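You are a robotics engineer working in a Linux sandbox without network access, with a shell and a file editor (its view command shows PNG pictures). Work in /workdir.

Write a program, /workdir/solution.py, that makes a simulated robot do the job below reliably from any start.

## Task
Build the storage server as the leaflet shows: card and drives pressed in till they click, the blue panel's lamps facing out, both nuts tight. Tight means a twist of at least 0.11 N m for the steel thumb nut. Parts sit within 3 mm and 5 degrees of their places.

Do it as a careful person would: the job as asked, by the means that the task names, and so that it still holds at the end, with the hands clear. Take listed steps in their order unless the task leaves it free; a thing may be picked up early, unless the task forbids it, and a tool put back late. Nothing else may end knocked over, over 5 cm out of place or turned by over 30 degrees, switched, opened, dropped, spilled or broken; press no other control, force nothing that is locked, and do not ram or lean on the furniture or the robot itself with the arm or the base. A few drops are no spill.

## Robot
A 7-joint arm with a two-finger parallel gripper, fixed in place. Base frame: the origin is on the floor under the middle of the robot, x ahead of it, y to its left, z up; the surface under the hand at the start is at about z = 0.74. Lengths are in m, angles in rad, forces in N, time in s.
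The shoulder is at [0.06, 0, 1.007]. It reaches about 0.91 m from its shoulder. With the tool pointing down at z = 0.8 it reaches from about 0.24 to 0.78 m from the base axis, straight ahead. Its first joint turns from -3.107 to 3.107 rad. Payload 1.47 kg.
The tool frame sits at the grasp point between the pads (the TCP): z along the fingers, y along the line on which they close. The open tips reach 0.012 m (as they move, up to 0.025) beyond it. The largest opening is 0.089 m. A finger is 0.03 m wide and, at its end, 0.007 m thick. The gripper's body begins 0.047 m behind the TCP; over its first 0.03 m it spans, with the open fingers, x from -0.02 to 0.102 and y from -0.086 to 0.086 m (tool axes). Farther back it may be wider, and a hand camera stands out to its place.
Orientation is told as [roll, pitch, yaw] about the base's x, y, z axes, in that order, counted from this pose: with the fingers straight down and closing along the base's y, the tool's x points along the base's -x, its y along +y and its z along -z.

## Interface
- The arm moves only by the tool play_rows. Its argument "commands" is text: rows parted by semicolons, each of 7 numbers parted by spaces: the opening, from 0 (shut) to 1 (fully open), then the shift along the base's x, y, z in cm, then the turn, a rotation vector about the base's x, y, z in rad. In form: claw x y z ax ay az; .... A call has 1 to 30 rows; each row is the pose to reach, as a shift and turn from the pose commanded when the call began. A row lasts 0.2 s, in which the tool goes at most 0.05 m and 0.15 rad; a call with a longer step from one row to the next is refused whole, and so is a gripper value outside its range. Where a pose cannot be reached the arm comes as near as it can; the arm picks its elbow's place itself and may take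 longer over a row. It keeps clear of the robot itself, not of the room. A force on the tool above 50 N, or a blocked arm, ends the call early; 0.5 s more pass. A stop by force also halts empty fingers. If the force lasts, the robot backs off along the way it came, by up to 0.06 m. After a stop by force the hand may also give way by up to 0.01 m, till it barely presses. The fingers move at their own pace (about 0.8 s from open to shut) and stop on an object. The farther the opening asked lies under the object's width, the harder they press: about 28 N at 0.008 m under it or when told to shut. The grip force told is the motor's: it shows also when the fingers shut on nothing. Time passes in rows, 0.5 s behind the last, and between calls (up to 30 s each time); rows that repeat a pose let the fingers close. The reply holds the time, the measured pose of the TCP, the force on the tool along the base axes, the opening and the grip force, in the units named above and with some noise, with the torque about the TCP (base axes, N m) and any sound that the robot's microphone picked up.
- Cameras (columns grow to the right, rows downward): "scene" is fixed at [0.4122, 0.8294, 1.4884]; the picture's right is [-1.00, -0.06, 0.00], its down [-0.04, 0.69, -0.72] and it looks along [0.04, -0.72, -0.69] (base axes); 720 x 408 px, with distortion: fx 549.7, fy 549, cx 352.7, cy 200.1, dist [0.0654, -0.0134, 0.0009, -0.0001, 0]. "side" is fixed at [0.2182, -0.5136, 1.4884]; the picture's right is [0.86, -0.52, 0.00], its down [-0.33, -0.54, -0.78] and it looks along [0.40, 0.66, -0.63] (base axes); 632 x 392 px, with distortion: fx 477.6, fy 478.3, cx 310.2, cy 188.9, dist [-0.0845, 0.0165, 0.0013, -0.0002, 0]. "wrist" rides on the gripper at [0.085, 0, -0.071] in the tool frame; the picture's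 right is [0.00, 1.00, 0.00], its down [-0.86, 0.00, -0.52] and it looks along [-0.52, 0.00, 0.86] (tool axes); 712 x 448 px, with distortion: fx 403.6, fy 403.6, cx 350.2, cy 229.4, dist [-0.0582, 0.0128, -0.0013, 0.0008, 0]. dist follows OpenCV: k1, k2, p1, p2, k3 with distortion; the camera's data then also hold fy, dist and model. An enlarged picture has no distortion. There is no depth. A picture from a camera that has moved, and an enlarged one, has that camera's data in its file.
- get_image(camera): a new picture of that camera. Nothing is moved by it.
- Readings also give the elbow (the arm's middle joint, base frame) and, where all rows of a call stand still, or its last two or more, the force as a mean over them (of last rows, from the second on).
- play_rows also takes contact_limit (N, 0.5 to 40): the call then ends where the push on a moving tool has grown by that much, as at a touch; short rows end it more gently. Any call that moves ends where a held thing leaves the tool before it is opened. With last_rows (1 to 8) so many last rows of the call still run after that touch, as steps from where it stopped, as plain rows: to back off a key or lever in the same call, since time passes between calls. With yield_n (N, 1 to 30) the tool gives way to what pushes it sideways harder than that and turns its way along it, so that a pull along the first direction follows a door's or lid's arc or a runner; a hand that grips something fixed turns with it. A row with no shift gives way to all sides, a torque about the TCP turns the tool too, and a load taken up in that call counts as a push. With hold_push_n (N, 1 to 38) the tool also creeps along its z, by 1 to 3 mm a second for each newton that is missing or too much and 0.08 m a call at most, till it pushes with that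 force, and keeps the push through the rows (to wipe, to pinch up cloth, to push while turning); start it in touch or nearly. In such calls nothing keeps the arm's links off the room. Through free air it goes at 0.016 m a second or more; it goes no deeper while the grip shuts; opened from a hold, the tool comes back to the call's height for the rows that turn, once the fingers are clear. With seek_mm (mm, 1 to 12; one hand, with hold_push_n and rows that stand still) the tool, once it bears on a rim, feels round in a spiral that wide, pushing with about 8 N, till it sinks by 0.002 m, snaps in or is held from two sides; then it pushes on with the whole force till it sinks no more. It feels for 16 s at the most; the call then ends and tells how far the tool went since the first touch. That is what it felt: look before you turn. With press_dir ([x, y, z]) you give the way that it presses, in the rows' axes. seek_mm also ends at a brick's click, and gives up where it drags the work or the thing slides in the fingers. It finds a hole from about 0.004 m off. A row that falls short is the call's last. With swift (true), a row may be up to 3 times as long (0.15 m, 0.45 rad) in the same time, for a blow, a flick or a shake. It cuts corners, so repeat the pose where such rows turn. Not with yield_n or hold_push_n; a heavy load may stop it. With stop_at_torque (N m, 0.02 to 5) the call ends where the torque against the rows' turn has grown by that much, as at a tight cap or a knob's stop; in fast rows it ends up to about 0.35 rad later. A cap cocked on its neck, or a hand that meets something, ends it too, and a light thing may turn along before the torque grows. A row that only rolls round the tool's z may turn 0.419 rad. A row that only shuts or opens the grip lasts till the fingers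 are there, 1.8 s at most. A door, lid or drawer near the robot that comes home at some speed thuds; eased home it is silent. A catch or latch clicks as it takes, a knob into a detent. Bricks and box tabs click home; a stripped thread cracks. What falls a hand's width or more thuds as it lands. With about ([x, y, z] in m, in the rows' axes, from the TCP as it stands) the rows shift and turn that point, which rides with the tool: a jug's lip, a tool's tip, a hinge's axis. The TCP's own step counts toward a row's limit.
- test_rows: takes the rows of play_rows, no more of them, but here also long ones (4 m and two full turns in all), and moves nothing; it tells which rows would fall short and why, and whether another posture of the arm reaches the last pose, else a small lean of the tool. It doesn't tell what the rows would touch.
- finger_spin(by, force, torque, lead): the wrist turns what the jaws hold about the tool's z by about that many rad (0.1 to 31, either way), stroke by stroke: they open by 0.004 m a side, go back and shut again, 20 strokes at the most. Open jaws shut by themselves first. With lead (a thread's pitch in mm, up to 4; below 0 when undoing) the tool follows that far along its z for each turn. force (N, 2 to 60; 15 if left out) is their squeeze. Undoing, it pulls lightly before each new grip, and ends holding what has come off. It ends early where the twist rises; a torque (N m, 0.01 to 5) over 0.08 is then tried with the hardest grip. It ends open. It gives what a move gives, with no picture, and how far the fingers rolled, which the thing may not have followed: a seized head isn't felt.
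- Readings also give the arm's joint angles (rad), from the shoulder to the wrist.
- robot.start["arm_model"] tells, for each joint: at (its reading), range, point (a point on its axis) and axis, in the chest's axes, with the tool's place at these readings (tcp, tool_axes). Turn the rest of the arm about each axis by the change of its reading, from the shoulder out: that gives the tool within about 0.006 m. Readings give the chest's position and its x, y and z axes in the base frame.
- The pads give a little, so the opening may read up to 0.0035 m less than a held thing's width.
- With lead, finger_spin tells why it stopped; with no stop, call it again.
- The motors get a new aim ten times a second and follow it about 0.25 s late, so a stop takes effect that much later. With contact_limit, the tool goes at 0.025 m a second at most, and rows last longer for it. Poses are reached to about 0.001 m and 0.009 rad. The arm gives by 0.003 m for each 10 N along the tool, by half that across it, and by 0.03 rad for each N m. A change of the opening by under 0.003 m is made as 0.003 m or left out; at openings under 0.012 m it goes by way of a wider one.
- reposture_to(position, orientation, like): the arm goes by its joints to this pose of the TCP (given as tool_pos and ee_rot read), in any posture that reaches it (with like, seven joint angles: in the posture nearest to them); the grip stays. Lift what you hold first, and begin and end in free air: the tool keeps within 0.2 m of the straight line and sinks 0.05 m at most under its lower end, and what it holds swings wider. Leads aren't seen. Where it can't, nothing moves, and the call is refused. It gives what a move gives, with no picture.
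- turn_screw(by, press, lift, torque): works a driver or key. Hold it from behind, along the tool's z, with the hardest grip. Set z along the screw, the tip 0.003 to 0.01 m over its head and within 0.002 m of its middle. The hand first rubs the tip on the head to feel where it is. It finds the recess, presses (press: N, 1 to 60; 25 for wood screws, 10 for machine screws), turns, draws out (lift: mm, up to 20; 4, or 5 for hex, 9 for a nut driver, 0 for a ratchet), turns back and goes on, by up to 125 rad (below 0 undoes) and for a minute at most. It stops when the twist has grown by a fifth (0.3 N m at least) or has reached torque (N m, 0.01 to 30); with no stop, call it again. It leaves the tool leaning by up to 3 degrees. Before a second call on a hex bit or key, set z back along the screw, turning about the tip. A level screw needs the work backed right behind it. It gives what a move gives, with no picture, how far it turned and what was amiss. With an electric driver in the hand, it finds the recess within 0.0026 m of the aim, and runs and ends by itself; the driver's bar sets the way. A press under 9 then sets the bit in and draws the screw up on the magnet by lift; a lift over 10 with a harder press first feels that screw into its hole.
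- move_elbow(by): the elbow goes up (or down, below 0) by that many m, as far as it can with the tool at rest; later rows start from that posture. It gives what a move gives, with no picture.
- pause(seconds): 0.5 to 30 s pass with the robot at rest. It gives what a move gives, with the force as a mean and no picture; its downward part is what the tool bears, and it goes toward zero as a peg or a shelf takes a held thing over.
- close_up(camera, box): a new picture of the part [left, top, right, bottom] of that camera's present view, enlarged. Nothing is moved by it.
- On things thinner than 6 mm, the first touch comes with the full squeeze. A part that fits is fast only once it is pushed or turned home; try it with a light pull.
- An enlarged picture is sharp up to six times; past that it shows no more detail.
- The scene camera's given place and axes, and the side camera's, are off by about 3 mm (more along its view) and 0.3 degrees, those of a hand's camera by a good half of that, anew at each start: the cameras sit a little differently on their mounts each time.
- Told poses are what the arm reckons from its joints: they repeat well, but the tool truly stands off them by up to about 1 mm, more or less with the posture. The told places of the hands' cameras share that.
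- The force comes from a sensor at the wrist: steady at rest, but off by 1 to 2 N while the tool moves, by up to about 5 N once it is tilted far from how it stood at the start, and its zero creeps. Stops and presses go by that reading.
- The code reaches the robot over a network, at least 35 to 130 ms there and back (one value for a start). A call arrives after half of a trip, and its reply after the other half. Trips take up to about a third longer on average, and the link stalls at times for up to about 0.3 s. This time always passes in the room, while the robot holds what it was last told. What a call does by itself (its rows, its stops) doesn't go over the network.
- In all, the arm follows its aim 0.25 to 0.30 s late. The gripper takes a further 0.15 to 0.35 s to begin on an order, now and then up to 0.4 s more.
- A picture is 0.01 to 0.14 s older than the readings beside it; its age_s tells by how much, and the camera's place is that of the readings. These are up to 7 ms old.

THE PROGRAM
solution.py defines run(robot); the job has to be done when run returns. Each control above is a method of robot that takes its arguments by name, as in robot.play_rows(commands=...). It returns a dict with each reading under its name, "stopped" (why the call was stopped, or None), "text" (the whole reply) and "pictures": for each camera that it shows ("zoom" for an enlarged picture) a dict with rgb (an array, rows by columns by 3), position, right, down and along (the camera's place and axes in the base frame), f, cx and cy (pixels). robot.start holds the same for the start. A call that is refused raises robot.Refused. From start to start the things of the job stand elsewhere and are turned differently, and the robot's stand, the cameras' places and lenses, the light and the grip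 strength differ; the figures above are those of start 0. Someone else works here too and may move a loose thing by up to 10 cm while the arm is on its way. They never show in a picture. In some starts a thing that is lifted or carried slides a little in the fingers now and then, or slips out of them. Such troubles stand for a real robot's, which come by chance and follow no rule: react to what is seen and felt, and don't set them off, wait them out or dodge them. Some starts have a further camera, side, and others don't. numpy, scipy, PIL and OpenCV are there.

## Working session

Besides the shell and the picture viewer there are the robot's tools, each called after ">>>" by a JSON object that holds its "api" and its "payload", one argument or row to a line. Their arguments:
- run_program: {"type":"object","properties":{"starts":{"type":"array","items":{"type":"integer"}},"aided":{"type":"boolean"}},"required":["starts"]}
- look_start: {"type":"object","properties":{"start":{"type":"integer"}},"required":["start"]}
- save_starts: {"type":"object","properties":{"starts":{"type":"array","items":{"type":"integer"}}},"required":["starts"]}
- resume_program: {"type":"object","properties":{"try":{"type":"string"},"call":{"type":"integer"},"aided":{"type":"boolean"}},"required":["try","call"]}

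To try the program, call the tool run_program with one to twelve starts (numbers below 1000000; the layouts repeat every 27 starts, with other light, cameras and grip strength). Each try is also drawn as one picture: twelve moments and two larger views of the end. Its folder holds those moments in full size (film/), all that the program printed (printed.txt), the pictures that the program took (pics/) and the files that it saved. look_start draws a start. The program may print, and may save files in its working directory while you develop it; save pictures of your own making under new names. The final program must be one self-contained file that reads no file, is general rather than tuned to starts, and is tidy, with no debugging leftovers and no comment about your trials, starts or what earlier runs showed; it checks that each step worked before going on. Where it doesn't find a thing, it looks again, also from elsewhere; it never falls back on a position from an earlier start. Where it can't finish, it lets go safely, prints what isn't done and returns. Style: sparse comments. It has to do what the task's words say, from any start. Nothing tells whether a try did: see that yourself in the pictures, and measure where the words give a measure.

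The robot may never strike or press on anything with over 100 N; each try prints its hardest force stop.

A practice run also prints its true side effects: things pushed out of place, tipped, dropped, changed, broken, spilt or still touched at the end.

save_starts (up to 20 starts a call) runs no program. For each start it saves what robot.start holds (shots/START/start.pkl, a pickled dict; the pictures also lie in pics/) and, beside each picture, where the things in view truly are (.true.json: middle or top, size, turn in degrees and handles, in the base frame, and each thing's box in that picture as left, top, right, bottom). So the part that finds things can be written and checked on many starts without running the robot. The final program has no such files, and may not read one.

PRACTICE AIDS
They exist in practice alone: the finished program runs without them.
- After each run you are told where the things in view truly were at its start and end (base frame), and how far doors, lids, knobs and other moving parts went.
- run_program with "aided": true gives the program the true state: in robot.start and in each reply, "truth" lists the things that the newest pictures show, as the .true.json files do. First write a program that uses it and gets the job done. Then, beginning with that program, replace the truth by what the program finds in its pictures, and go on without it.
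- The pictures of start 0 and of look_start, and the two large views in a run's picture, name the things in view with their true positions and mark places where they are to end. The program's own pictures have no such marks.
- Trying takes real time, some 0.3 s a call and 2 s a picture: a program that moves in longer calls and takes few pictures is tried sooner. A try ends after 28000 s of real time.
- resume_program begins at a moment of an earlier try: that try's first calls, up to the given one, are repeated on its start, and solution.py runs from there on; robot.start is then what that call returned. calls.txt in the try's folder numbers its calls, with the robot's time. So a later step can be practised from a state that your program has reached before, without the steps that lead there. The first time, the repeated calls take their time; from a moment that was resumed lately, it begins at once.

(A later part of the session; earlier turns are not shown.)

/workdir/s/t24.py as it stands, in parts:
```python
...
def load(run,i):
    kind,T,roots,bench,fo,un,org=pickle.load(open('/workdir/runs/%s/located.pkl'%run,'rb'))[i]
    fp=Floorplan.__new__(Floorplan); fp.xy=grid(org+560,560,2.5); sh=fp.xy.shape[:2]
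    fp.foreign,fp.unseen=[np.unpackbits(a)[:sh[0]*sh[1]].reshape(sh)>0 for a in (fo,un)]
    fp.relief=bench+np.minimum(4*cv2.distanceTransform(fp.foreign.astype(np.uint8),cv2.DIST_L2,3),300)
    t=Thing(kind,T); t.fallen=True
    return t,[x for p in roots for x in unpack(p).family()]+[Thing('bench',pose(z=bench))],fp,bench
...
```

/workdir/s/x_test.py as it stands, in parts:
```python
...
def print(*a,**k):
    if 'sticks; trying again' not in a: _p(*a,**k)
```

>>> {"api": "run_program", "payload": {
  "starts": [270,271,272,273,274,275,276,277,278,279,280,281]
}}

```text
start 270: the program ran to its end; ended at 1282 s after 470 calls; force stops 0; side effects: none; picture: runs/056_start270/film.png
truly, at the start (base frame, m): server frame middle [0.692, 0.153, 0.807], turned 0.0 degrees; server fan middle [0.722, 0.406, 0.788], turned -88.0 degrees; dust screen middle [0.725, 0.312, 0.796], turned -88.0 degrees; drive comb middle [0.348, 0.31, 0.748], turned -98.0 degrees; front panel middle [0.655, -0.075, 0.803], turned -89.0 degrees; vented panel middle [0.692, -0.074, 0.803], turned -89.0 degrees; side panel middle [0.729, -0.073, 0.803], turned -89.0 degrees; side panel middle [0.766, -0.073, 0.803], turned -89.0 degrees; server lid middle [0.533, -0.084, 0.754], turned 0.0 degrees; hard drive middle [0.622, 0.422, 0.798], turned -88.0 degrees; hard drive middle [0.623, 0.378, 0.798], turned -88.0 degrees; hard drive middle [0.624, 0.334, 0.798], turned -88.0 degrees; hard drive middle [0.626, 0.29, 0.798], turned -88.0 degrees; controller card middle [0.53, 0.353, 0.777], turned -88.0 degrees; steel thumb nut middle [0.435, -0.051, 0.747], turned 114.0 degrees; steel thumb nut middle [0.5, 0.204, 0.747], turned -40.0 degrees
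truly, at the end (base frame, m): server frame middle [0.653, 0.148, 0.807], turned 0.0 degrees; server fan middle [0.653, 0.195, 0.792], turned 0.0 degrees; dust screen middle [0.653, 0.214, 0.8], turned 0.0 degrees; drive comb middle [0.653, 0.142, 0.854], turned 180.0 degrees; front panel middle [0.652, 0.07, 0.807], turned 0.0 degrees; vented panel middle [0.654, 0.226, 0.807], turned 0.0 degrees; side panel middle [0.713, 0.148, 0.807], turned 90.0 degrees; side panel middle [0.592, 0.148, 0.807], turned -90.0 degrees; server lid middle [0.653, 0.148, 0.878], turned 180.0 degrees; hard drive middle [0.689, 0.141, 0.806], turned 0.0 degrees; hard drive middle [0.665, 0.142, 0.806], turned 0.0 degrees; hard drive middle [0.641, 0.142, 0.806], turned 0.0 degrees; hard drive middle [0.617, 0.142, 0.806], turned 0.0 degrees; controller card middle [0.653, 0.085, 0.784], turned 0.0 degrees; steel thumb nut middle [0.592, 0.07, 0.874], turned -163.0 degrees; steel thumb nut middle [0.713, 0.225, 0.874], turned 28.0 degrees
the drive sticks; trying again
the drive sticks; trying again
the side panel sticks; trying again
the server is built

start 271: the program ran to its end; ended at 1325 s after 504 calls; force stops 0; side effects: none; picture: runs/056_start271/film.png
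truly, at the start (base frame, m): server frame middle [0.668, 0.099, 0.807], turned -99.0 degrees; server fan middle [0.748, 0.384, 0.788], turned -90.0 degrees; dust screen middle [0.748, 0.29, 0.796], turned -90.0 degrees; drive comb middle [0.382, 0.248, 0.748], turned 114.0 degrees; front panel middle [0.632, -0.137, 0.803], turned -84.0 degrees; vented panel middle [0.669, -0.133, 0.803], turned -84.0 degrees; side panel middle [0.706, -0.13, 0.803], turned -84.0 degrees; side panel middle [0.742, -0.126, 0.803], turned -84.0 degrees; server lid middle [0.417, -0.068, 0.754], turned -164.0 degrees; hard drive middle [0.648, 0.403, 0.798], turned -90.0 degrees; hard drive middle [0.648, 0.359, 0.798], turned -90.0 degrees; hard drive middle [0.648, 0.315, 0.798], turned -90.0 degrees; hard drive middle [0.648, 0.271, 0.798], turned -90.0 degrees; controller card middle [0.554, 0.338, 0.777], turned -90.0 degrees; steel thumb nut middle [0.54, 0.068, 0.747], turned 173.0 degrees; steel thumb nut middle [0.541, 0.005, 0.747], turned 72.0 degrees
truly, at the end (base frame, m): server frame middle [0.643, 0.105, 0.807], turned -99.0 degrees; server fan middle [0.689, 0.098, 0.792], turned -99.0 degrees; dust screen middle [0.708, 0.095, 0.8], turned -99.0 degrees; drive comb middle [0.637, 0.107, 0.854], turned -99.0 degrees; front panel middle [0.566, 0.117, 0.807], turned -99.0 degrees; vented panel middle [0.719, 0.093, 0.807], turned -99.0 degrees; side panel middle [0.634, 0.046, 0.807], turned 171.0 degrees; side panel middle [0.652, 0.164, 0.807], turned 171.0 degrees; server lid middle [0.643, 0.105, 0.878], turned -99.0 degrees; hard drive middle [0.631, 0.07, 0.806], turned -99.0 degrees; hard drive middle [0.635, 0.094, 0.806], turned -99.0 degrees; hard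 drive middle [0.639, 0.118, 0.806], turned -99.0 degrees; hard drive middle [0.642, 0.142, 0.806], turned -99.0 degrees; controller card middle [0.581, 0.115, 0.784], turned -99.0 degrees; steel thumb nut middle [0.575, 0.176, 0.874], turned 54.0 degrees; steel thumb nut middle [0.711, 0.034, 0.874], turned 140.0 degrees
the nut slipped out of the fingers
the server is built

start 272: the program ran to its end; ended at 1217 s after 443 calls; force stops 0; side effects: none; picture: runs/056_start272/film.png
truly, at the start (base frame, m): server frame middle [0.605, 0.212, 0.807], turned -96.0 degrees; server fan middle [0.675, 0.452, 0.788], turned -93.0 degrees; dust screen middle [0.671, 0.358, 0.796], turned -93.0 degrees; drive comb middle [0.388, 0.18, 0.748], turned -50.0 degrees; front panel middle [0.66, -0.016, 0.803], turned -90.0 degrees; vented panel middle [0.697, -0.016, 0.803], turned -90.0 degrees; side panel middle [0.734, -0.016, 0.803], turned -90.0 degrees; side panel middle [0.771, -0.016, 0.803], turned -90.0 degrees; server lid middle [0.548, -0.018, 0.754], turned 1.0 degrees; hard drive middle [0.576, 0.475, 0.798], turned -93.0 degrees; hard drive middle [0.574, 0.431, 0.798], turned -93.0 degrees; hard drive middle [0.572, 0.387, 0.798], turned -93.0 degrees; hard drive middle [0.57, 0.343, 0.798], turned -93.0 degrees; controller card middle [0.48, 0.413, 0.777], turned -93.0 degrees; steel thumb nut middle [0.458, 0.137, 0.747], turned 114.0 degrees; steel thumb nut middle [0.749, 0.256, 0.747], turned 129.0 degrees
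truly, at the end (base frame, m): server frame middle [0.605, 0.212, 0.807], turned -96.0 degrees; server fan middle [0.651, 0.207, 0.792], turned -96.0 degrees; dust screen middle [0.67, 0.206, 0.8], turned -96.0 degrees; drive comb middle [0.599, 0.213, 0.854], turned 85.0 degrees; front panel middle [0.527, 0.221, 0.807], turned -96.0 degrees; vented panel middle [0.682, 0.205, 0.807], turned -96.0 degrees; side panel middle [0.599, 0.152, 0.807], turned 174.0 degrees; side panel middle [0.611, 0.272, 0.807], turned 174.0 degrees; server lid middle [0.604, 0.213, 0.878], turned 84.0 degrees; hard drive middle [0.595, 0.177, 0.806], turned -96.0 degrees; hard drive middle [0.598, 0.201, 0.806], turned -96.0 degrees; hard drive middle [0.6, 0.225, 0.806], turned -96.0 degrees; hard drive middle [0.602, 0.249, 0.806], turned -96.0 degrees; controller card middle [0.542, 0.219, 0.784], turned -96.0 degrees; steel thumb nut middle [0.533, 0.28, 0.874], turned 133.0 degrees; steel thumb nut middle [0.676, 0.145, 0.874], turned -129.0 degrees
the server is built

start 273: the program ran to its end; ended at 1469 s after 578 calls; force stops 0; side effects: none; picture: runs/056_start273/film.png
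truly, at the start (base frame, m): server frame middle [0.685, 0.091, 0.807], turned 177.0 degrees; server fan middle [0.686, 0.354, 0.788], turned -94.0 degrees; dust screen middle [0.68, 0.26, 0.796], turned -94.0 degrees; drive comb middle [0.514, 0.137, 0.748], turned -141.0 degrees; front panel middle [0.706, -0.127, 0.803], turned -93.0 degrees; vented panel middle [0.743, -0.129, 0.803], turned -93.0 degrees; side panel middle [0.78, -0.131, 0.803], turned -93.0 degrees; side panel middle [0.817, -0.133, 0.803], turned -93.0 degrees; server lid middle [0.591, -0.125, 0.754], turned 0.0 degrees; hard drive middle [0.587, 0.379, 0.798], turned -94.0 degrees; hard drive middle [0.584, 0.335, 0.798], turned -94.0 degrees; hard drive middle [0.582, 0.291, 0.798], turned -94.0 degrees; hard drive middle [0.579, 0.248, 0.798], turned -94.0 degrees; controller card middle [0.49, 0.319, 0.777], turned -94.0 degrees; steel thumb nut middle [0.536, 0.0, 0.747], turned -69.0 degrees; steel thumb nut middle [0.469, 0.04, 0.747], turned -147.0 degrees
truly, at the end (base frame, m): server frame middle [0.664, 0.092, 0.807], turned 177.0 degrees; server fan middle [0.661, 0.045, 0.792], turned 177.0 degrees; dust screen middle [0.66, 0.026, 0.8], turned 177.0 degrees; drive comb middle [0.665, 0.099, 0.854], turned 176.0 degrees; front panel middle [0.669, 0.17, 0.807], turned 177.0 degrees; vented panel middle [0.66, 0.014, 0.807], turned 177.0 degrees; side panel middle [0.604, 0.096, 0.807], turned -93.0 degrees; side panel middle [0.724, 0.089, 0.807], turned 87.0 degrees; server lid middle [0.665, 0.092, 0.878], turned -3.0 degrees; hard drive middle [0.628, 0.1, 0.806], turned 177.0 degrees; hard drive middle [0.652, 0.099, 0.806], turned 177.0 degrees; hard drive middle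 [0.676, 0.097, 0.806], turned 177.0 degrees; hard drive middle [0.7, 0.096, 0.806], turned 177.0 degrees; controller card middle [0.668, 0.155, 0.784], turned 177.0 degrees; steel thumb nut middle [0.599, 0.018, 0.874], turned -113.0 degrees; steel thumb nut middle [0.728, 0.166, 0.874], turned -60.0 degrees
the card slipped out of the fingers
the card slipped out of the fingers
the nut slipped out of the fingers
the server is built

start 274: the program ran to its end; ended at 1570 s after 585 calls; force stops 0; side effects: none; picture: runs/056_start274/film.png
truly, at the start (base frame, m): server frame middle [0.652, 0.127, 0.807], turned -1.0 degrees; server fan middle [0.71, 0.384, 0.788], turned -94.0 degrees; dust screen middle [0.703, 0.29, 0.796], turned -94.0 degrees; drive comb middle [0.39, 0.207, 0.748], turned 115.0 degrees; front panel middle [0.662, -0.113, 0.803], turned -90.0 degrees; vented panel middle [0.699, -0.112, 0.803], turned -90.0 degrees; side panel middle [0.736, -0.112, 0.803], turned -90.0 degrees; side panel middle [0.773, -0.112, 0.803], turned -90.0 degrees; server lid middle [0.549, -0.069, 0.754], turned 9.0 degrees; hard drive middle [0.611, 0.41, 0.798], turned -94.0 degrees; hard drive middle [0.608, 0.366, 0.798], turned -94.0 degrees; hard drive middle [0.605, 0.323, 0.798], turned -94.0 degrees; hard drive middle [0.601, 0.279, 0.798], turned -94.0 degrees; controller card middle [0.513, 0.351, 0.777], turned -94.0 degrees; steel thumb nut middle [0.513, 0.119, 0.747], turned 101.0 degrees; steel thumb nut middle [0.468, 0.117, 0.747], turned -27.0 degrees
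truly, at the end (base frame, m): server frame middle [0.652, 0.127, 0.807], turned -1.0 degrees; server fan middle [0.652, 0.174, 0.792], turned -1.0 degrees; dust screen middle [0.652, 0.193, 0.8], turned -1.0 degrees; drive comb middle [0.652, 0.121, 0.854], turned 180.0 degrees; front panel middle [0.651, 0.049, 0.807], turned -1.0 degrees; vented panel middle [0.653, 0.205, 0.807], turned -1.0 degrees; side panel middle [0.712, 0.126, 0.807], turned 89.0 degrees; side panel middle [0.592, 0.127, 0.807], turned -91.0 degrees; server lid middle [0.653, 0.127, 0.878], turned -1.0 degrees; hard drive middle [0.688, 0.121, 0.806], turned -1.0 degrees; hard drive middle [0.664, 0.121, 0.806], turned -1.0 degrees; hard drive middle [0.64, 0.121, 0.806], turned -1.0 degrees; hard drive middle [0.616, 0.121, 0.806], turned -1.0 degrees; controller card middle [0.651, 0.064, 0.784], turned -1.0 degrees; steel thumb nut middle [0.713, 0.204, 0.874], turned 11.0 degrees; steel thumb nut middle [0.591, 0.05, 0.874], turned -85.0 degrees
the card slipped out of the fingers
the nut is not fully home
the server is built

start 275: the program ran to its end; ended at 1164 s after 430 calls; force stops 0; side effects: none; picture: runs/056_start275/film.png
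truly, at the start (base frame, m): server frame middle [0.665, 0.024, 0.807], turned -100.0 degrees; server fan middle [0.737, 0.305, 0.788], turned -90.0 degrees; dust screen middle [0.737, 0.211, 0.796], turned -90.0 degrees; drive comb middle [0.474, 0.007, 0.748], turned 33.0 degrees; front panel middle [0.659, -0.167, 0.803], turned -92.0 degrees; vented panel middle [0.696, -0.168, 0.803], turned -92.0 degrees; side panel middle [0.733, -0.169, 0.803], turned -92.0 degrees; side panel middle [0.77, -0.17, 0.803], turned -92.0 degrees; server lid middle [0.479, -0.175, 0.754], turned 57.0 degrees; hard drive middle [0.637, 0.324, 0.798], turned -90.0 degrees; hard drive middle [0.637, 0.28, 0.798], turned -90.0 degrees; hard drive middle [0.637, 0.236, 0.798], turned -90.0 degrees; hard drive middle [0.638, 0.192, 0.798], turned -90.0 degrees; controller card middle [0.543, 0.257, 0.777], turned -90.0 degrees; steel thumb nut middle [0.487, 0.116, 0.747], turned -96.0 degrees; steel thumb nut middle [0.384, 0.053, 0.747], turned -17.0 degrees
truly, at the end (base frame, m): server frame middle [0.652, 0.028, 0.807], turned -100.0 degrees; server fan middle [0.699, 0.02, 0.792], turned -100.0 degrees; dust screen middle [0.717, 0.017, 0.8], turned -100.0 degrees; drive comb middle [0.646, 0.029, 0.854], turned -100.0 degrees; front panel middle [0.576, 0.042, 0.807], turned -100.0 degrees; vented panel middle [0.729, 0.014, 0.807], turned -100.0 degrees; side panel middle [0.641, -0.031, 0.807], turned 170.0 degrees; side panel middle [0.662, 0.087, 0.807], turned 170.0 degrees; server lid middle [0.653, 0.027, 0.878], turned 80.0 degrees; hard drive middle [0.64, -0.006, 0.806], turned -100.0 degrees; hard drive middle [0.644, 0.017, 0.806], turned -100.0 degrees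; hard drive middle [0.648, 0.041, 0.806], turned -100.0 degrees; hard drive middle [0.653, 0.065, 0.806], turned -100.0 degrees; controller card middle [0.59, 0.039, 0.784], turned -100.0 degrees; steel thumb nut middle [0.719, -0.045, 0.874], turned -37.0 degrees; steel thumb nut middle [0.586, 0.101, 0.874], turned 45.0 degrees
the server is built

start 276: the program ran to its end; ended at 1220 s after 438 calls; force stops 0; side effects: none; picture: runs/056_start276/film.png
truly, at the start (base frame, m): server frame middle [0.551, 0.048, 0.807], turned 6.0 degrees; server fan middle [0.71, 0.311, 0.788], turned -94.0 degrees; dust screen middle [0.704, 0.217, 0.796], turned -94.0 degrees; drive comb middle [0.343, 0.107, 0.748], turned 33.0 degrees; front panel middle [0.662, -0.165, 0.803], turned -90.0 degrees; vented panel middle [0.699, -0.165, 0.803], turned -90.0 degrees; side panel middle [0.736, -0.165, 0.803], turned -90.0 degrees; side panel middle [0.773, -0.165, 0.803], turned -90.0 degrees; server lid middle [0.526, -0.174, 0.754], turned 0.0 degrees; hard drive middle [0.611, 0.336, 0.798], turned -94.0 degrees; hard drive middle [0.608, 0.292, 0.798], turned -94.0 degrees; hard drive middle [0.606, 0.248, 0.798], turned -94.0 degrees; hard drive middle [0.603, 0.204, 0.798], turned -94.0 degrees; controller card middle [0.513, 0.276, 0.777], turned -94.0 degrees; steel thumb nut middle [0.415, 0.0, 0.747], turned -131.0 degrees; steel thumb nut middle [0.418, -0.141, 0.747], turned 0.0 degrees
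truly, at the end (base frame, m): server frame middle [0.552, 0.048, 0.807], turned 6.0 degrees; server fan middle [0.546, 0.095, 0.792], turned 6.0 degrees; dust screen middle [0.544, 0.114, 0.8], turned 6.0 degrees; drive comb middle [0.552, 0.042, 0.854], turned 6.0 degrees; front panel middle [0.56, -0.029, 0.807], turned 6.0 degrees; vented panel middle [0.544, 0.126, 0.807], turned 6.0 degrees; side panel middle [0.611, 0.055, 0.807], turned 96.0 degrees; side panel middle [0.492, 0.042, 0.807], turned 96.0 degrees; server lid middle [0.552, 0.048, 0.878], turned -174.0 degrees; hard drive middle [0.588, 0.046, 0.806], turned 6.0 degrees; hard drive middle [0.564, 0.044, 0.806], turned 6.0 degrees; hard drive middle [0.54, 0.041, 0.806], turned 6.0 degrees; hard drive middle [0.516, 0.039, 0.806], turned 6.0 degrees; controller card middle [0.558, -0.015, 0.784], turned 6.0 degrees; steel thumb nut middle [0.5, -0.036, 0.874], turned -11.0 degrees; steel thumb nut middle [0.603, 0.132, 0.874], turned 96.0 degrees
the server is built

start 277: the program ran to its end; ended at 1327 s after 496 calls; force stops 0; side effects: none; picture: runs/056_start277/film.png
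truly, at the start (base frame, m): server frame middle [0.667, 0.038, 0.807], turned -76.0 degrees; server fan middle [0.744, 0.309, 0.788], turned -92.0 degrees; dust screen middle [0.74, 0.215, 0.796], turned -92.0 degrees; drive comb middle [0.478, 0.257, 0.748], turned 84.0 degrees; front panel middle [0.705, -0.165, 0.803], turned -89.0 degrees; vented panel middle [0.742, -0.164, 0.803], turned -89.0 degrees; side panel middle [0.779, -0.163, 0.803], turned -89.0 degrees; side panel middle [0.816, -0.162, 0.803], turned -89.0 degrees; server lid middle [0.577, -0.171, 0.754], turned 6.0 degrees; hard drive middle [0.645, 0.331, 0.798], turned -92.0 degrees; hard drive middle [0.643, 0.287, 0.798], turned -92.0 degrees; hard drive middle [0.641, 0.244, 0.798], turned -92.0 degrees; hard drive middle [0.639, 0.2, 0.798], turned -92.0 degrees; controller card middle [0.548, 0.269, 0.777], turned -92.0 degrees; steel thumb nut middle [0.54, 0.025, 0.747], turned -170.0 degrees; steel thumb nut middle [0.452, 0.072, 0.747], turned -147.0 degrees
truly, at the end (base frame, m): server frame middle [0.651, 0.04, 0.807], turned -76.0 degrees; server fan middle [0.697, 0.052, 0.792], turned -76.0 degrees; dust screen middle [0.715, 0.057, 0.8], turned -76.0 degrees; drive comb middle [0.646, 0.038, 0.854], turned -76.0 degrees; front panel middle [0.576, 0.022, 0.807], turned -76.0 degrees; vented panel middle [0.727, 0.06, 0.807], turned -76.0 degrees; side panel middle [0.666, -0.018, 0.807], turned -166.0 degrees; side panel middle [0.637, 0.099, 0.807], turned -166.0 degrees; server lid middle [0.651, 0.04, 0.878], turned 104.0 degrees; hard drive middle [0.654, 0.004, 0.806], turned -76.0 degrees; hard drive middle [0.648, 0.027, 0.806], turned -76.0 degrees; hard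 drive middle [0.643, 0.051, 0.806], turned -76.0 degrees; hard drive middle [0.637, 0.074, 0.806], turned -76.0 degrees; controller card middle [0.59, 0.025, 0.784], turned -76.0 degrees; steel thumb nut middle [0.742, 0.001, 0.874], turned -110.0 degrees; steel thumb nut middle [0.561, 0.08, 0.874], turned -93.0 degrees
the server is built

start 278: the program ran to its end; ended at 1267 s after 473 calls; force stops 0; side effects: none; picture: runs/056_start278/film.png
truly, at the start (base frame, m): server frame middle [0.651, 0.166, 0.807], turned -87.0 degrees; server fan middle [0.675, 0.401, 0.788], turned -94.0 degrees; dust screen middle [0.669, 0.307, 0.796], turned -94.0 degrees; drive comb middle [0.438, 0.225, 0.748], turned -175.0 degrees; front panel middle [0.639, -0.117, 0.803], turned -97.0 degrees; vented panel middle [0.676, -0.122, 0.803], turned -97.0 degrees; side panel middle [0.712, -0.127, 0.803], turned -97.0 degrees; side panel middle [0.749, -0.132, 0.803], turned -97.0 degrees; server lid middle [0.349, 0.066, 0.754], turned -143.0 degrees; hard drive middle [0.577, 0.426, 0.798], turned -94.0 degrees; hard drive middle [0.574, 0.382, 0.798], turned -94.0 degrees; hard drive middle [0.571, 0.338, 0.798], turned -94.0 degrees; hard drive middle [0.568, 0.295, 0.798], turned -94.0 degrees; controller card middle [0.479, 0.367, 0.777], turned -94.0 degrees; steel thumb nut middle [0.56, -0.025, 0.747], turned -89.0 degrees; steel thumb nut middle [0.42, 0.277, 0.747], turned -29.0 degrees
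truly, at the end (base frame, m): server frame middle [0.628, 0.167, 0.807], turned -86.0 degrees; server fan middle [0.676, 0.17, 0.792], turned -86.0 degrees; dust screen middle [0.694, 0.172, 0.8], turned -86.0 degrees; drive comb middle [0.623, 0.167, 0.854], turned -86.0 degrees; front panel middle [0.551, 0.162, 0.807], turned -86.0 degrees; vented panel middle [0.707, 0.172, 0.807], turned -86.0 degrees; side panel middle [0.633, 0.108, 0.807], turned -176.0 degrees; side panel middle [0.625, 0.227, 0.807], turned -176.0 degrees; server lid middle [0.629, 0.167, 0.878], turned -86.0 degrees; hard drive middle [0.625, 0.131, 0.806], turned -86.0 degrees; hard drive middle [0.623, 0.155, 0.806], turned -86.0 degrees; hard drive middle [0.622, 0.179, 0.806], turned -86.0 degrees; hard drive middle [0.62, 0.203, 0.806], turned -86.0 degrees; controller card middle [0.566, 0.163, 0.784], turned -86.0 degrees; steel thumb nut middle [0.71, 0.113, 0.874], turned 2.0 degrees; steel thumb nut middle [0.547, 0.222, 0.874], turned 14.0 degrees
looking for the comb
the nut slipped out of the fingers
the server is built

start 279: the program ran to its end; ended at 1600 s after 580 calls; force stops 0; side effects: none; picture: runs/056_start279/film.png
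truly, at the start (base frame, m): server frame middle [0.669, 0.049, 0.807], turned -98.0 degrees; server fan middle [0.686, 0.315, 0.788], turned -94.0 degrees; dust screen middle [0.68, 0.221, 0.796], turned -94.0 degrees; drive comb middle [0.43, 0.1, 0.748], turned -85.0 degrees; front panel middle [0.662, -0.165, 0.803], turned -90.0 degrees; vented panel middle [0.699, -0.165, 0.803], turned -90.0 degrees; side panel middle [0.736, -0.165, 0.803], turned -90.0 degrees; side panel middle [0.773, -0.165, 0.803], turned -90.0 degrees; server lid middle [0.458, -0.142, 0.754], turned 85.0 degrees; hard drive middle [0.588, 0.34, 0.798], turned -94.0 degrees; hard drive middle [0.585, 0.296, 0.798], turned -94.0 degrees; hard drive middle [0.582, 0.252, 0.798], turned -94.0 degrees; hard drive middle [0.579, 0.209, 0.798], turned -94.0 degrees; controller card middle [0.49, 0.281, 0.777], turned -94.0 degrees; steel thumb nut middle [0.583, -0.135, 0.747], turned 43.0 degrees; steel thumb nut middle [0.409, 0.265, 0.747], turned 148.0 degrees
truly, at the end (base frame, m): server frame middle [0.648, 0.053, 0.807], turned -98.0 degrees; server fan middle [0.695, 0.046, 0.792], turned -98.0 degrees; dust screen middle [0.714, 0.044, 0.8], turned -98.0 degrees; drive comb middle [0.643, 0.054, 0.854], turned 82.0 degrees; front panel middle [0.571, 0.064, 0.807], turned -98.0 degrees; vented panel middle [0.725, 0.042, 0.807], turned -98.0 degrees; side panel middle [0.64, -0.007, 0.807], turned 172.0 degrees; side panel middle [0.657, 0.112, 0.807], turned 172.0 degrees; server lid middle [0.649, 0.053, 0.878], turned 82.0 degrees; hard drive middle [0.637, 0.018, 0.806], turned -98.0 degrees; hard drive middle [0.64, 0.042, 0.806], turned -98.0 degrees; hard drive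 middle [0.644, 0.066, 0.806], turned -98.0 degrees; hard drive middle [0.647, 0.09, 0.806], turned -98.0 degrees; controller card middle [0.586, 0.062, 0.784], turned -98.0 degrees; steel thumb nut middle [0.717, -0.017, 0.874], turned -121.0 degrees; steel thumb nut middle [0.579, 0.124, 0.874], turned -171.0 degrees
the screen slipped out of the fingers
the nut is not fully home
the server is built

start 280: the program ran to its end; ended at 1264 s after 458 calls; force stops 0; side effects: none; picture: runs/056_start280/film.png
truly, at the start (base frame, m): server frame middle [0.208, -0.564, 0.807], turned 171.0 degrees; server fan middle [0.447, -0.681, 0.788], turned -179.0 degrees; dust screen middle [0.353, -0.682, 0.796], turned -179.0 degrees; drive comb middle [0.151, -0.282, 0.748], turned -49.0 degrees; front panel middle [-0.015, -0.612, 0.803], turned -180.0 degrees; vented panel middle [-0.015, -0.649, 0.803], turned -180.0 degrees; side panel middle [-0.015, -0.686, 0.803], turned -180.0 degrees; side panel middle [-0.015, -0.723, 0.803], turned -180.0 degrees; server lid middle [-0.008, -0.417, 0.754], turned -25.0 degrees; hard drive middle [0.465, -0.58, 0.798], turned -179.0 degrees; hard drive middle [0.421, -0.581, 0.798], turned -179.0 degrees; hard drive middle [0.377, -0.581, 0.798], turned -179.0 degrees; hard drive middle [0.333, -0.582, 0.798], turned -179.0 degrees; controller card middle [0.398, -0.487, 0.777], turned -179.0 degrees; steel thumb nut middle [0.1, -0.64, 0.747], turned -41.0 degrees; steel thumb nut middle [0.01, -0.567, 0.747], turned 7.0 degrees
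truly, at the end (base frame, m): server frame middle [0.208, -0.563, 0.807], turned 171.0 degrees; server fan middle [0.2, -0.61, 0.792], turned 171.0 degrees; dust screen middle [0.198, -0.629, 0.8], turned 171.0 degrees; drive comb middle [0.208, -0.557, 0.854], turned -9.0 degrees; front panel middle [0.22, -0.486, 0.807], turned 171.0 degrees; vented panel middle [0.196, -0.641, 0.807], turned 171.0 degrees; side panel middle [0.148, -0.554, 0.807], turned 81.0 degrees; side panel middle [0.267, -0.572, 0.807], turned 81.0 degrees; server lid middle [0.207, -0.564, 0.878], turned -9.0 degrees; hard drive middle [0.173, -0.552, 0.806], turned 171.0 degrees; hard drive middle [0.197, -0.556, 0.806], turned 171.0 degrees; hard drive middle [0.22, -0.559, 0.806], turned 171.0 degrees; hard drive middle [0.244, -0.563, 0.806], turned 171.0 degrees; controller card middle [0.217, -0.501, 0.784], turned 171.0 degrees; steel thumb nut middle [0.137, -0.632, 0.874], turned 26.0 degrees; steel thumb nut middle [0.279, -0.495, 0.874], turned 108.0 degrees
the server is built

start 281: the program ran to its end; ended at 1270 s after 462 calls; force stops 0; side effects: none; picture: runs/056_start281/film.png
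truly, at the start (base frame, m): server frame middle [0.628, 0.126, 0.807], turned -100.0 degrees; server fan middle [0.657, 0.416, 0.788], turned -76.0 degrees; dust screen middle [0.679, 0.325, 0.796], turned -76.0 degrees; drive comb middle [0.416, 0.02, 0.748], turned 112.0 degrees; front panel middle [0.662, -0.065, 0.803], turned -90.0 degrees; vented panel middle [0.699, -0.065, 0.803], turned -90.0 degrees; side panel middle [0.736, -0.065, 0.803], turned -90.0 degrees; side panel middle [0.773, -0.065, 0.803], turned -90.0 degrees; server lid middle [0.55, -0.065, 0.754], turned 0.0 degrees; hard drive middle [0.555, 0.411, 0.798], turned -76.0 degrees; hard drive middle [0.566, 0.368, 0.798], turned -76.0 degrees; hard drive middle [0.576, 0.325, 0.798], turned -76.0 degrees; hard drive middle [0.587, 0.283, 0.798], turned -76.0 degrees; controller card middle [0.48, 0.325, 0.777], turned -76.0 degrees; steel thumb nut middle [0.759, 0.142, 0.747], turned 159.0 degrees; steel thumb nut middle [0.501, 0.144, 0.747], turned 97.0 degrees
truly, at the end (base frame, m): server frame middle [0.628, 0.126, 0.807], turned -100.0 degrees; server fan middle [0.675, 0.118, 0.792], turned -100.0 degrees; dust screen middle [0.693, 0.116, 0.8], turned -100.0 degrees; drive comb middle [0.623, 0.127, 0.854], turned -100.0 degrees; front panel middle [0.551, 0.14, 0.807], turned -100.0 degrees; vented panel middle [0.705, 0.114, 0.807], turned -100.0 degrees; side panel middle [0.619, 0.067, 0.807], turned 170.0 degrees; side panel middle [0.639, 0.186, 0.807], turned 170.0 degrees; server lid middle [0.629, 0.127, 0.878], turned 80.0 degrees; hard drive middle [0.616, 0.092, 0.806], turned -100.0 degrees; hard drive middle [0.62, 0.116, 0.806], turned -100.0 degrees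; hard drive middle [0.624, 0.139, 0.806], turned -100.0 degrees; hard drive middle [0.628, 0.163, 0.806], turned -100.0 degrees; controller card middle [0.566, 0.137, 0.784], turned -100.0 degrees; steel thumb nut middle [0.561, 0.199, 0.874], turned 13.0 degrees; steel thumb nut middle [0.695, 0.054, 0.874], turned 99.0 degrees
the server is built
```

```bash
cd /workdir; ls runs/056_start274 ; for s in 274 279; do echo $s; n=$(grep -n finger_spin runs/056_start$s/calls.txt | head -1 | cut -d: -f1); tail -n +$((n-12)) runs/056_start$s/calls.txt | awk '{printf "%s:%s:%s ", $1,$2,substr($4,1,6)}'; echo; done; ls runs/056_start274/pics | grep png | tr '\n' ' '; ls runs/056_start274/film
```

```text
calls.txt
film
film.png
pics
printed.txt
solution.py
274
439:898.6:get_im 440:899.4:play_r 441:900.5:play_r 442:901.5:play_r 443:903.1:play_r 444:904.2:play_r 445:907.4:play_r 446:909.4:play_r 447:909.4:get_im 448:910.7:play_r 449:915.2:play_r 450:916.4:play_r 451:977.5:finger 452:1046.8:finger 453:1069.2:finger 454:1070.2:play_r 455:1070.9:play_r 456:1072.7:play_r 457:1074.4:play_r 458:1075.2:play_r 459:1080.1:play_r 460:1086.3:play_r 461:1086.3:get_im 462:1087.2:play_r 463:1088.3:play_r 464:1089.3:play_r 465:1091.1:play_r 466:1092.2:play_r 467:1098.8:play_r 468:1100.8:play_r 469:1100.8:get_im 470:1102.3:play_r 471:1107.1:play_r 472:1108.3:play_r 473:1128.0:finger 474:1130.1:finger 475:1131.1:play_r 476:1131.8:play_r 477:1133.4:play_r 478:1135.5:play_r 479:1136.5:play_r 480:1139.0:play_r 481:1139.1:get_im 482:1140.9:play_r 483:1140.9:get_im 484:1143.3:play_r 485:1143.3:get_im 486:1145.3:play_r 487:1145.4:get_im 488:1147.8:play_r 489:1147.8:get_im 490:1162.4:play_r 491:1162.4:close_ 492:1164.5:play_r 493:1164.5:close_ 494:1167.1:play_r 495:1167.1:close_ 496:1188.3:play_r 497:1194.1:play_r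 498:1196.6:play_r 499:1197.6:play_r 500:1199.1:play_r 501:1201.3:play_r 502:1205.9:play_r 503:1214.9:play_r 504:1217.2:play_r 505:1218.8:play_r 506:1219.7:play_r 507:1222.9:play_r 508:1222.9:get_im 509:1224.7:play_r 510:1224.8:get_im 511:1227.2:play_r 512:1227.2:get_im 513:1229.2:play_r 514:1229.2:get_im 515:1231.5:play_r 516:1231.5:get_im 517:1240.9:play_r 518:1241.0:close_ 519:1243.0:play_r 520:1243.0:close_ 521:1245.4:play_r 522:1245.5:close_ 523:1253.3:play_r 524:1253.3:get_im 525:1255.1:play_r 526:1255.2:get_im 527:1257.6:play_r 528:1257.6:get_im 529:1259.6:play_r 530:1259.6:get_im 531:1261.8:play_r 532:1261.9:get_im 533:1294.6:play_r 534:1303.4:play_r 535:1306.0:play_r 536:1307.0:play_r 537:1308.7:play_r 538:1310.9:play_r 539:1316.5:play_r 540:1325.3:play_r 541:1327.5:play_r 542:1329.1:play_r 543:1330.0:play_r 544:1331.6:play_r 545:1332.7:play_r 546:1334.5:repost 547:1336.3:play_r 548:1336.3:get_im 549:1338.2:play_r 550:1338.2:get_im 551:1340.6:play_r 552:1340.6:get_im 553:1342.6:play_r 554:1342.7:get_im 555:1344.9:play_r 556:1344.9:get_im 557:1354.8:play_r 558:1354.8:close_ 559:1356.8:play_r 560:1356.8:close_ 561:1359.2:play_r 562:1359.3:close_ 563:1366.8:play_r 564:1373.0:play_r 565:1373.0:get_im 566:1373.9:play_r 567:1375.0:play_r 568:1376.0:play_r 569:1377.8:play_r 570:1378.9:play_r 571:1384.7:play_r 572:1386.7:play_r 573:1386.7:get_im 574:1388.1:play_r 575:1392.8:play_r 576:1394.1:play_r 577:1455.3:finger 578:1535.0:finger 579:1560.6:finger 580:1561.6:play_r 581:1562.3:play_r 582:1564.1:play_r 583:1565.8:play_r 584:1566.8:play_r 585:1570.1:play_r 
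279
428:922.4:get_im 429:923.2:play_r 430:924.5:play_r 431:925.5:play_r 432:927.4:play_r 433:928.6:play_r 434:934.0:play_r 435:936.1:play_r 436:936.1:get_im 437:937.7:play_r 438:942.3:play_r 439:943.6:play_r 440:1005.4:finger 441:1065.5:finger 442:1098.8:finger 443:1099.9:play_r 444:1100.7:play_r 445:1102.6:play_r 446:1104.3:play_r 447:1105.2:play_r 448:1108.4:play_r 449:1114.7:play_r 450:1114.7:get_im 451:1115.6:play_r 452:1116.9:play_r 453:1117.9:play_r 454:1119.7:play_r 455:1121.0:play_r 456:1124.4:play_r 457:1126.4:play_r 458:1126.5:get_im 459:1128.1:play_r 460:1132.8:play_r 461:1134.1:play_r 462:1154.8:finger 463:1156.9:finger 464:1158.5:play_r 465:1159.4:play_r 466:1161.2:play_r 467:1163.4:play_r 468:1164.5:play_r 469:1166.9:play_r 470:1167.0:get_im 471:1168.9:play_r 472:1169.0:get_im 473:1171.5:play_r 474:1171.5:get_im 475:1173.6:play_r 476:1173.7:get_im 477:1176.1:play_r 478:1176.2:get_im 479:1189.4:play_r 480:1189.5:close_ 481:1191.7:play_r 482:1191.8:close_ 483:1194.4:play_r 484:1194.5:close_ 485:1211.3:play_r 486:1217.0:play_r 487:1219.7:play_r 488:1220.7:play_r 489:1222.3:play_r 490:1224.8:play_r 491:1231.8:play_r 492:1240.9:play_r 493:1243.2:play_r 494:1244.6:play_r 495:1245.7:play_r 496:1247.1:play_r 497:1248.3:play_r 498:1253.0:repost 499:1256.0:play_r 500:1256.1:get_im 501:1257.9:play_r 502:1258.0:get_im 503:1260.5:play_r 504:1260.5:get_im 505:1262.6:play_r 506:1262.7:get_im 507:1264.9:play_r 508:1265.0:get_im 509:1273.6:play_r 510:1273.6:close_ 511:1275.7:play_r 512:1275.8:close_ 513:1278.2:play_r 514:1278.3:close_ 515:1283.4:play_r 516:1283.5:get_im 517:1285.4:play_r 518:1285.5:get_im 519:1287.9:play_r 520:1288.0:get_im 521:1290.0:play_r 522:1290.1:get_im 523:1292.4:play_r 524:1292.4:get_im 525:1318.7:play_r 526:1324.6:play_r 527:1327.3:play_r 528:1328.3:play_r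 529:1330.2:play_r 530:1332.4:play_r 531:1338.4:play_r 532:1347.2:play_r 533:1349.5:play_r 534:1351.2:play_r 535:1352.2:play_r 536:1357.4:play_r 537:1357.5:get_im 538:1359.3:play_r 539:1359.4:get_im 540:1361.9:play_r 541:1361.9:get_im 542:1364.0:play_r 543:1364.1:get_im 544:1366.3:play_r 545:1366.5:get_im 546:1374.5:play_r 547:1374.6:close_ 548:1376.7:play_r 549:1376.8:close_ 550:1379.2:play_r 551:1379.4:close_ 552:1382.1:play_r 553:1384.5:play_r 554:1387.5:repost 555:1391.8:play_r 556:1398.0:play_r 557:1398.1:get_im 558:1399.0:play_r 559:1400.2:play_r 560:1401.2:play_r 561:1402.8:play_r 562:1404.1:play_r 563:1410.9:play_r 564:1413.4:play_r 565:1415.4:play_r 566:1415.5:get_im 567:1417.0:play_r 568:1421.5:play_r 569:1422.7:play_r 570:1423.8:play_r 571:1425.1:play_r 572:1487.5:finger 573:1547.5:finger 574:1589.7:finger 575:1590.7:play_r 576:1591.6:play_r 577:1593.4:play_r 578:1595.2:play_r 579:1596.0:play_r 580:1600.2:play_r 
000_scene.png 000_side.png 000_wrist.png 006_wrist.png 009_wrist.png 011_wrist.png 014_wrist.png 016_wrist.png 019_wrist.png 021_wrist.png 024_wrist.png 026_wrist.png 037_wrist.png 041_wrist.png 056_wrist.png 066_wrist.png 070_wrist.png 086_wrist.png 095_wrist.png 099_wrist.png 113_wrist.png 126_wrist.png 135_wrist.png 141_wrist.png 143_wrist.png 146_wrist.png 148_wrist.png 150_wrist.png 153_zoom.png 155_zoom.png 157_zoom.png 168_wrist.png 171_wrist.png 188_wrist.png 197_wrist.png 200_wrist.png 222_wrist.png 231_wrist.png 234_wrist.png 254_wrist.png 263_wrist.png 266_wrist.png 289_wrist.png 297_wrist.png 300_wrist.png 323_wrist.png 331_wrist.png 343_wrist.png 346_wrist.png 361_wrist.png 374_wrist.png 383_wrist.png 397_wrist.png 406_wrist.png 420_wrist.png 428_wrist.png 442_wrist.png 451_wrist.png 464_wrist.png 467_wrist.png 487_wrist.png 495_wrist.png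 511_wrist.png 519_wrist.png 532_wrist.png 534_wrist.png 536_wrist.png 538_wrist.png 540_wrist.png 543_zoom.png 545_zoom.png 547_zoom.png 560_wrist.png 563_wrist.png 565_wrist.png 567_wrist.png 569_wrist.png 571_zoom.png 573_zoom.png 575_zoom.png 577_wrist.png 579_wrist.png 581_wrist.png 583_wrist.png 585_wrist.png 602_wrist.png 604_wrist.png 606_wrist.png 608_wrist.png 610_wrist.png 612_zoom.png 614_zoom.png 616_zoom.png 620_wrist.png 628_wrist.png 00_0s.png
01_73s.png
02_113s.png
03_164s.png
04_232s.png
05_336s.png
06_518s.png
07_723s.png
08_978s.png
09_1162s.png
10_1367s.png
11_1570s.png
```

View /workdir/runs/056_start274/film.png

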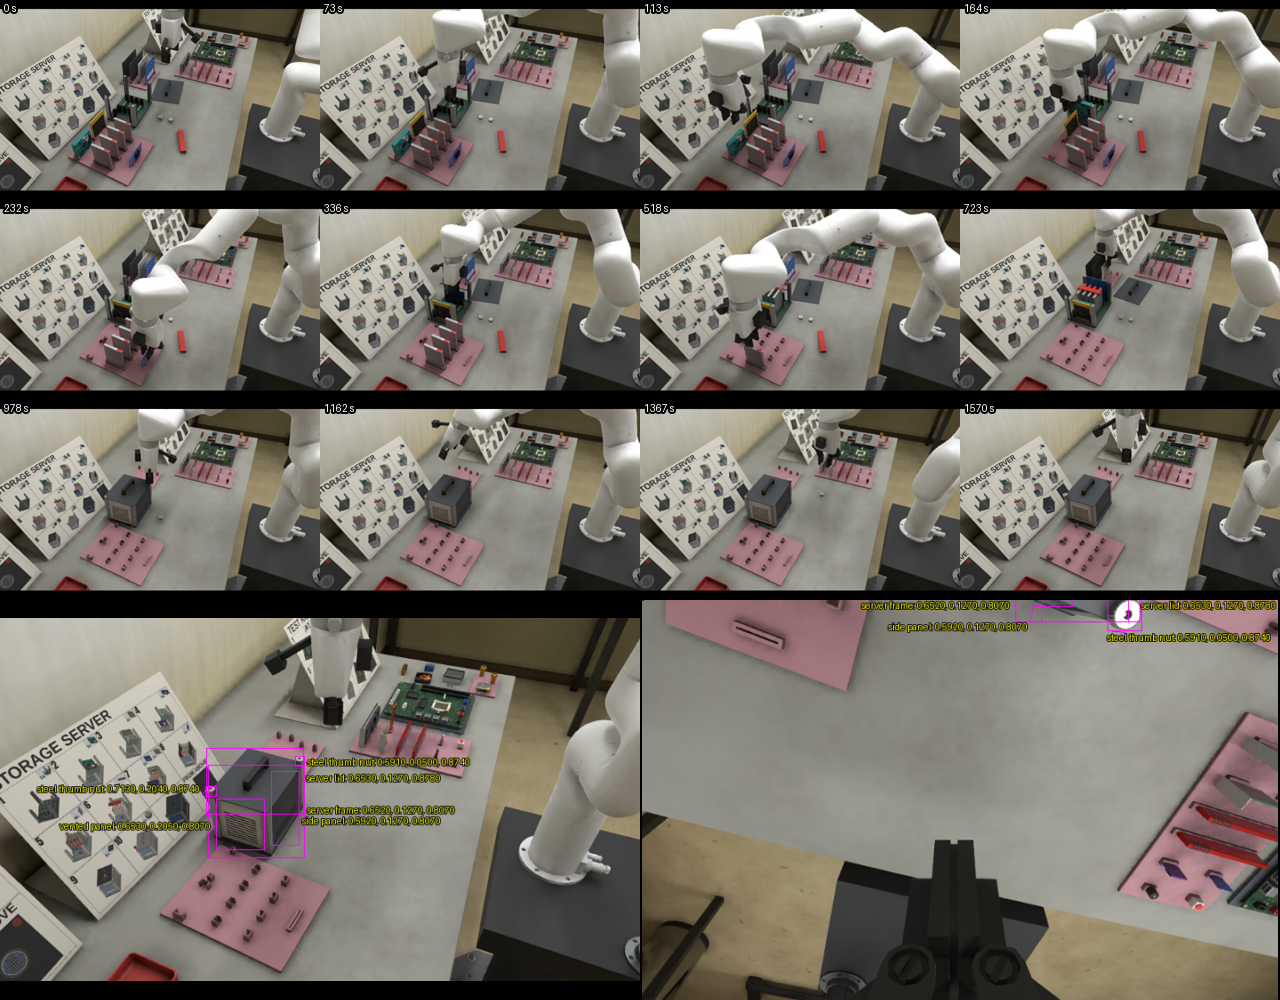

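```bash
cd /workdir; ls runs/056_start279/pics | grep png | tail -42 | tr '\n' ' '; python3 - <<'E'
import cv2,numpy as np,glob,re,json
def crop(f):
    im=cv2.imread(f); c=im[250:420,260:440]; c=cv2.resize(c,None,fx=2.4,fy=2.4,interpolation=cv2.INTER_CUBIC); cv2.putText(c,f.split('/')[1][-3:]+' '+f.split('/')[-1][:3],(4,16),0,.6,(0,255,255),2); return c
rows=[[f'runs/056_start274/pics/{n}_wrist.png' for n in (495,519,628)]]
fs=sorted(glob.glob('runs/056_start279/pics/*_wrist.png'))
near=[f for f in fs if int(f.split('/')[-1][:3])>440]
hov=[f for f in near if 0.96<json.load(open(f.replace('.png','.json')))['position'][2]<0.99]
print(hov); rows.append((hov+hov)[:3] if len(hov)<3 else hov[-3:])
cv2.imwrite('w/m.png',np.vstack([np.hstack([crop(f) for f in r]) for r in rows]))
E
```

```text
393_wrist.png 406_wrist.png 415_wrist.png 428_wrist.png 437_wrist.png 449_wrist.png 452_wrist.png 473_wrist.png 482_wrist.png 498_wrist.png 507_wrist.png 519_wrist.png 521_wrist.png 523_wrist.png 525_wrist.png 527_wrist.png 530_zoom.png 532_zoom.png 534_zoom.png 551_wrist.png 553_wrist.png 555_wrist.png 557_wrist.png 559_wrist.png 561_zoom.png 563_zoom.png 565_zoom.png 567_wrist.png 569_wrist.png 571_wrist.png 573_wrist.png 575_wrist.png 589_wrist.png 591_wrist.png 593_wrist.png 595_wrist.png 597_wrist.png 599_zoom.png 601_zoom.png 603_zoom.png 610_wrist.png 619_wrist.png ['runs/056_start279/pics/452_wrist.png', 'runs/056_start279/pics/482_wrist.png', 'runs/056_start279/pics/507_wrist.png', 'runs/056_start279/pics/619_wrist.png']
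```

View /workdir/w/m.png

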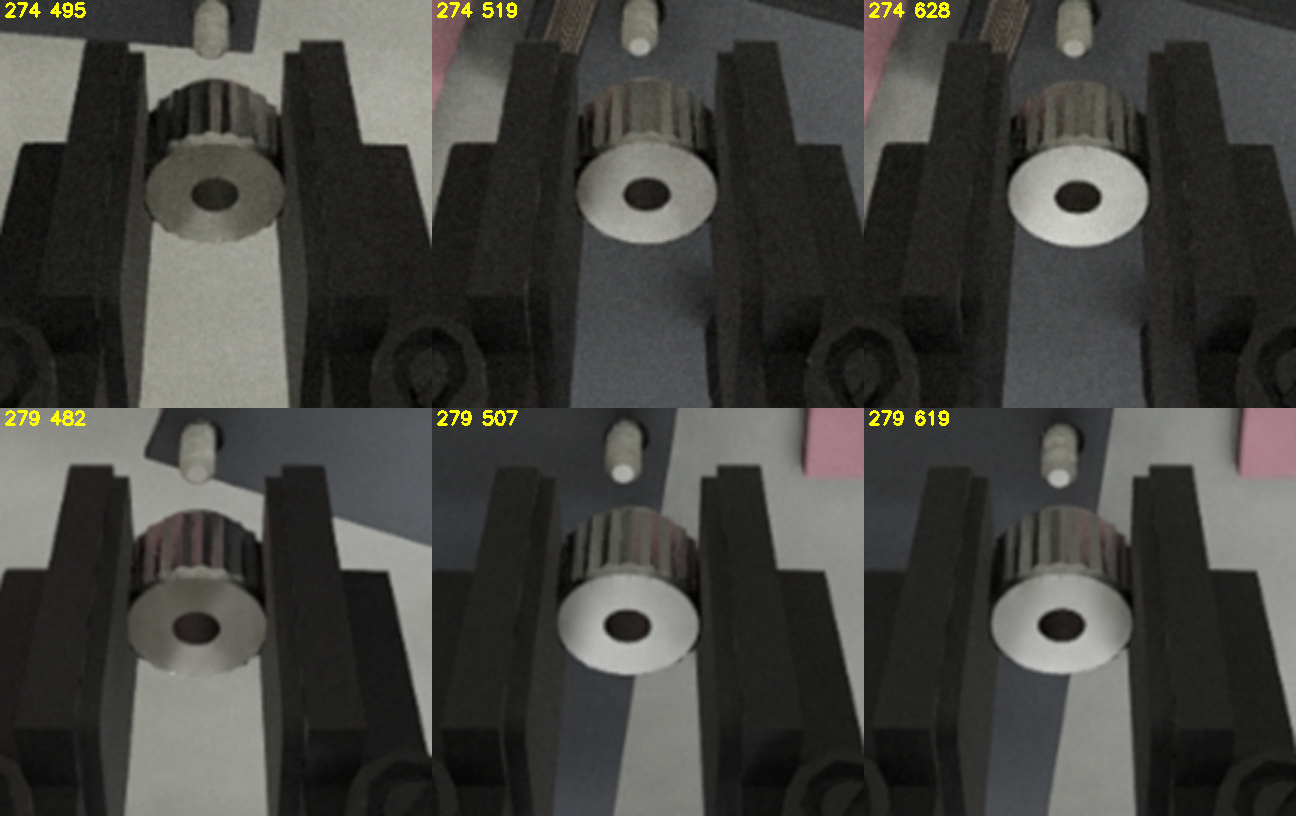

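```bash
cd /workdir; md5sum solution.py s/old/final1.py; wc -l solution.py; ls
```

```text
c0209419bed5943f1d2c8d5d639d8ec6  solution.py
c0209419bed5943f1d2c8d5d639d8ec6  s/old/final1.py
2085 solution.py
pics
runs
s
shots
solution.py
start0
w
```

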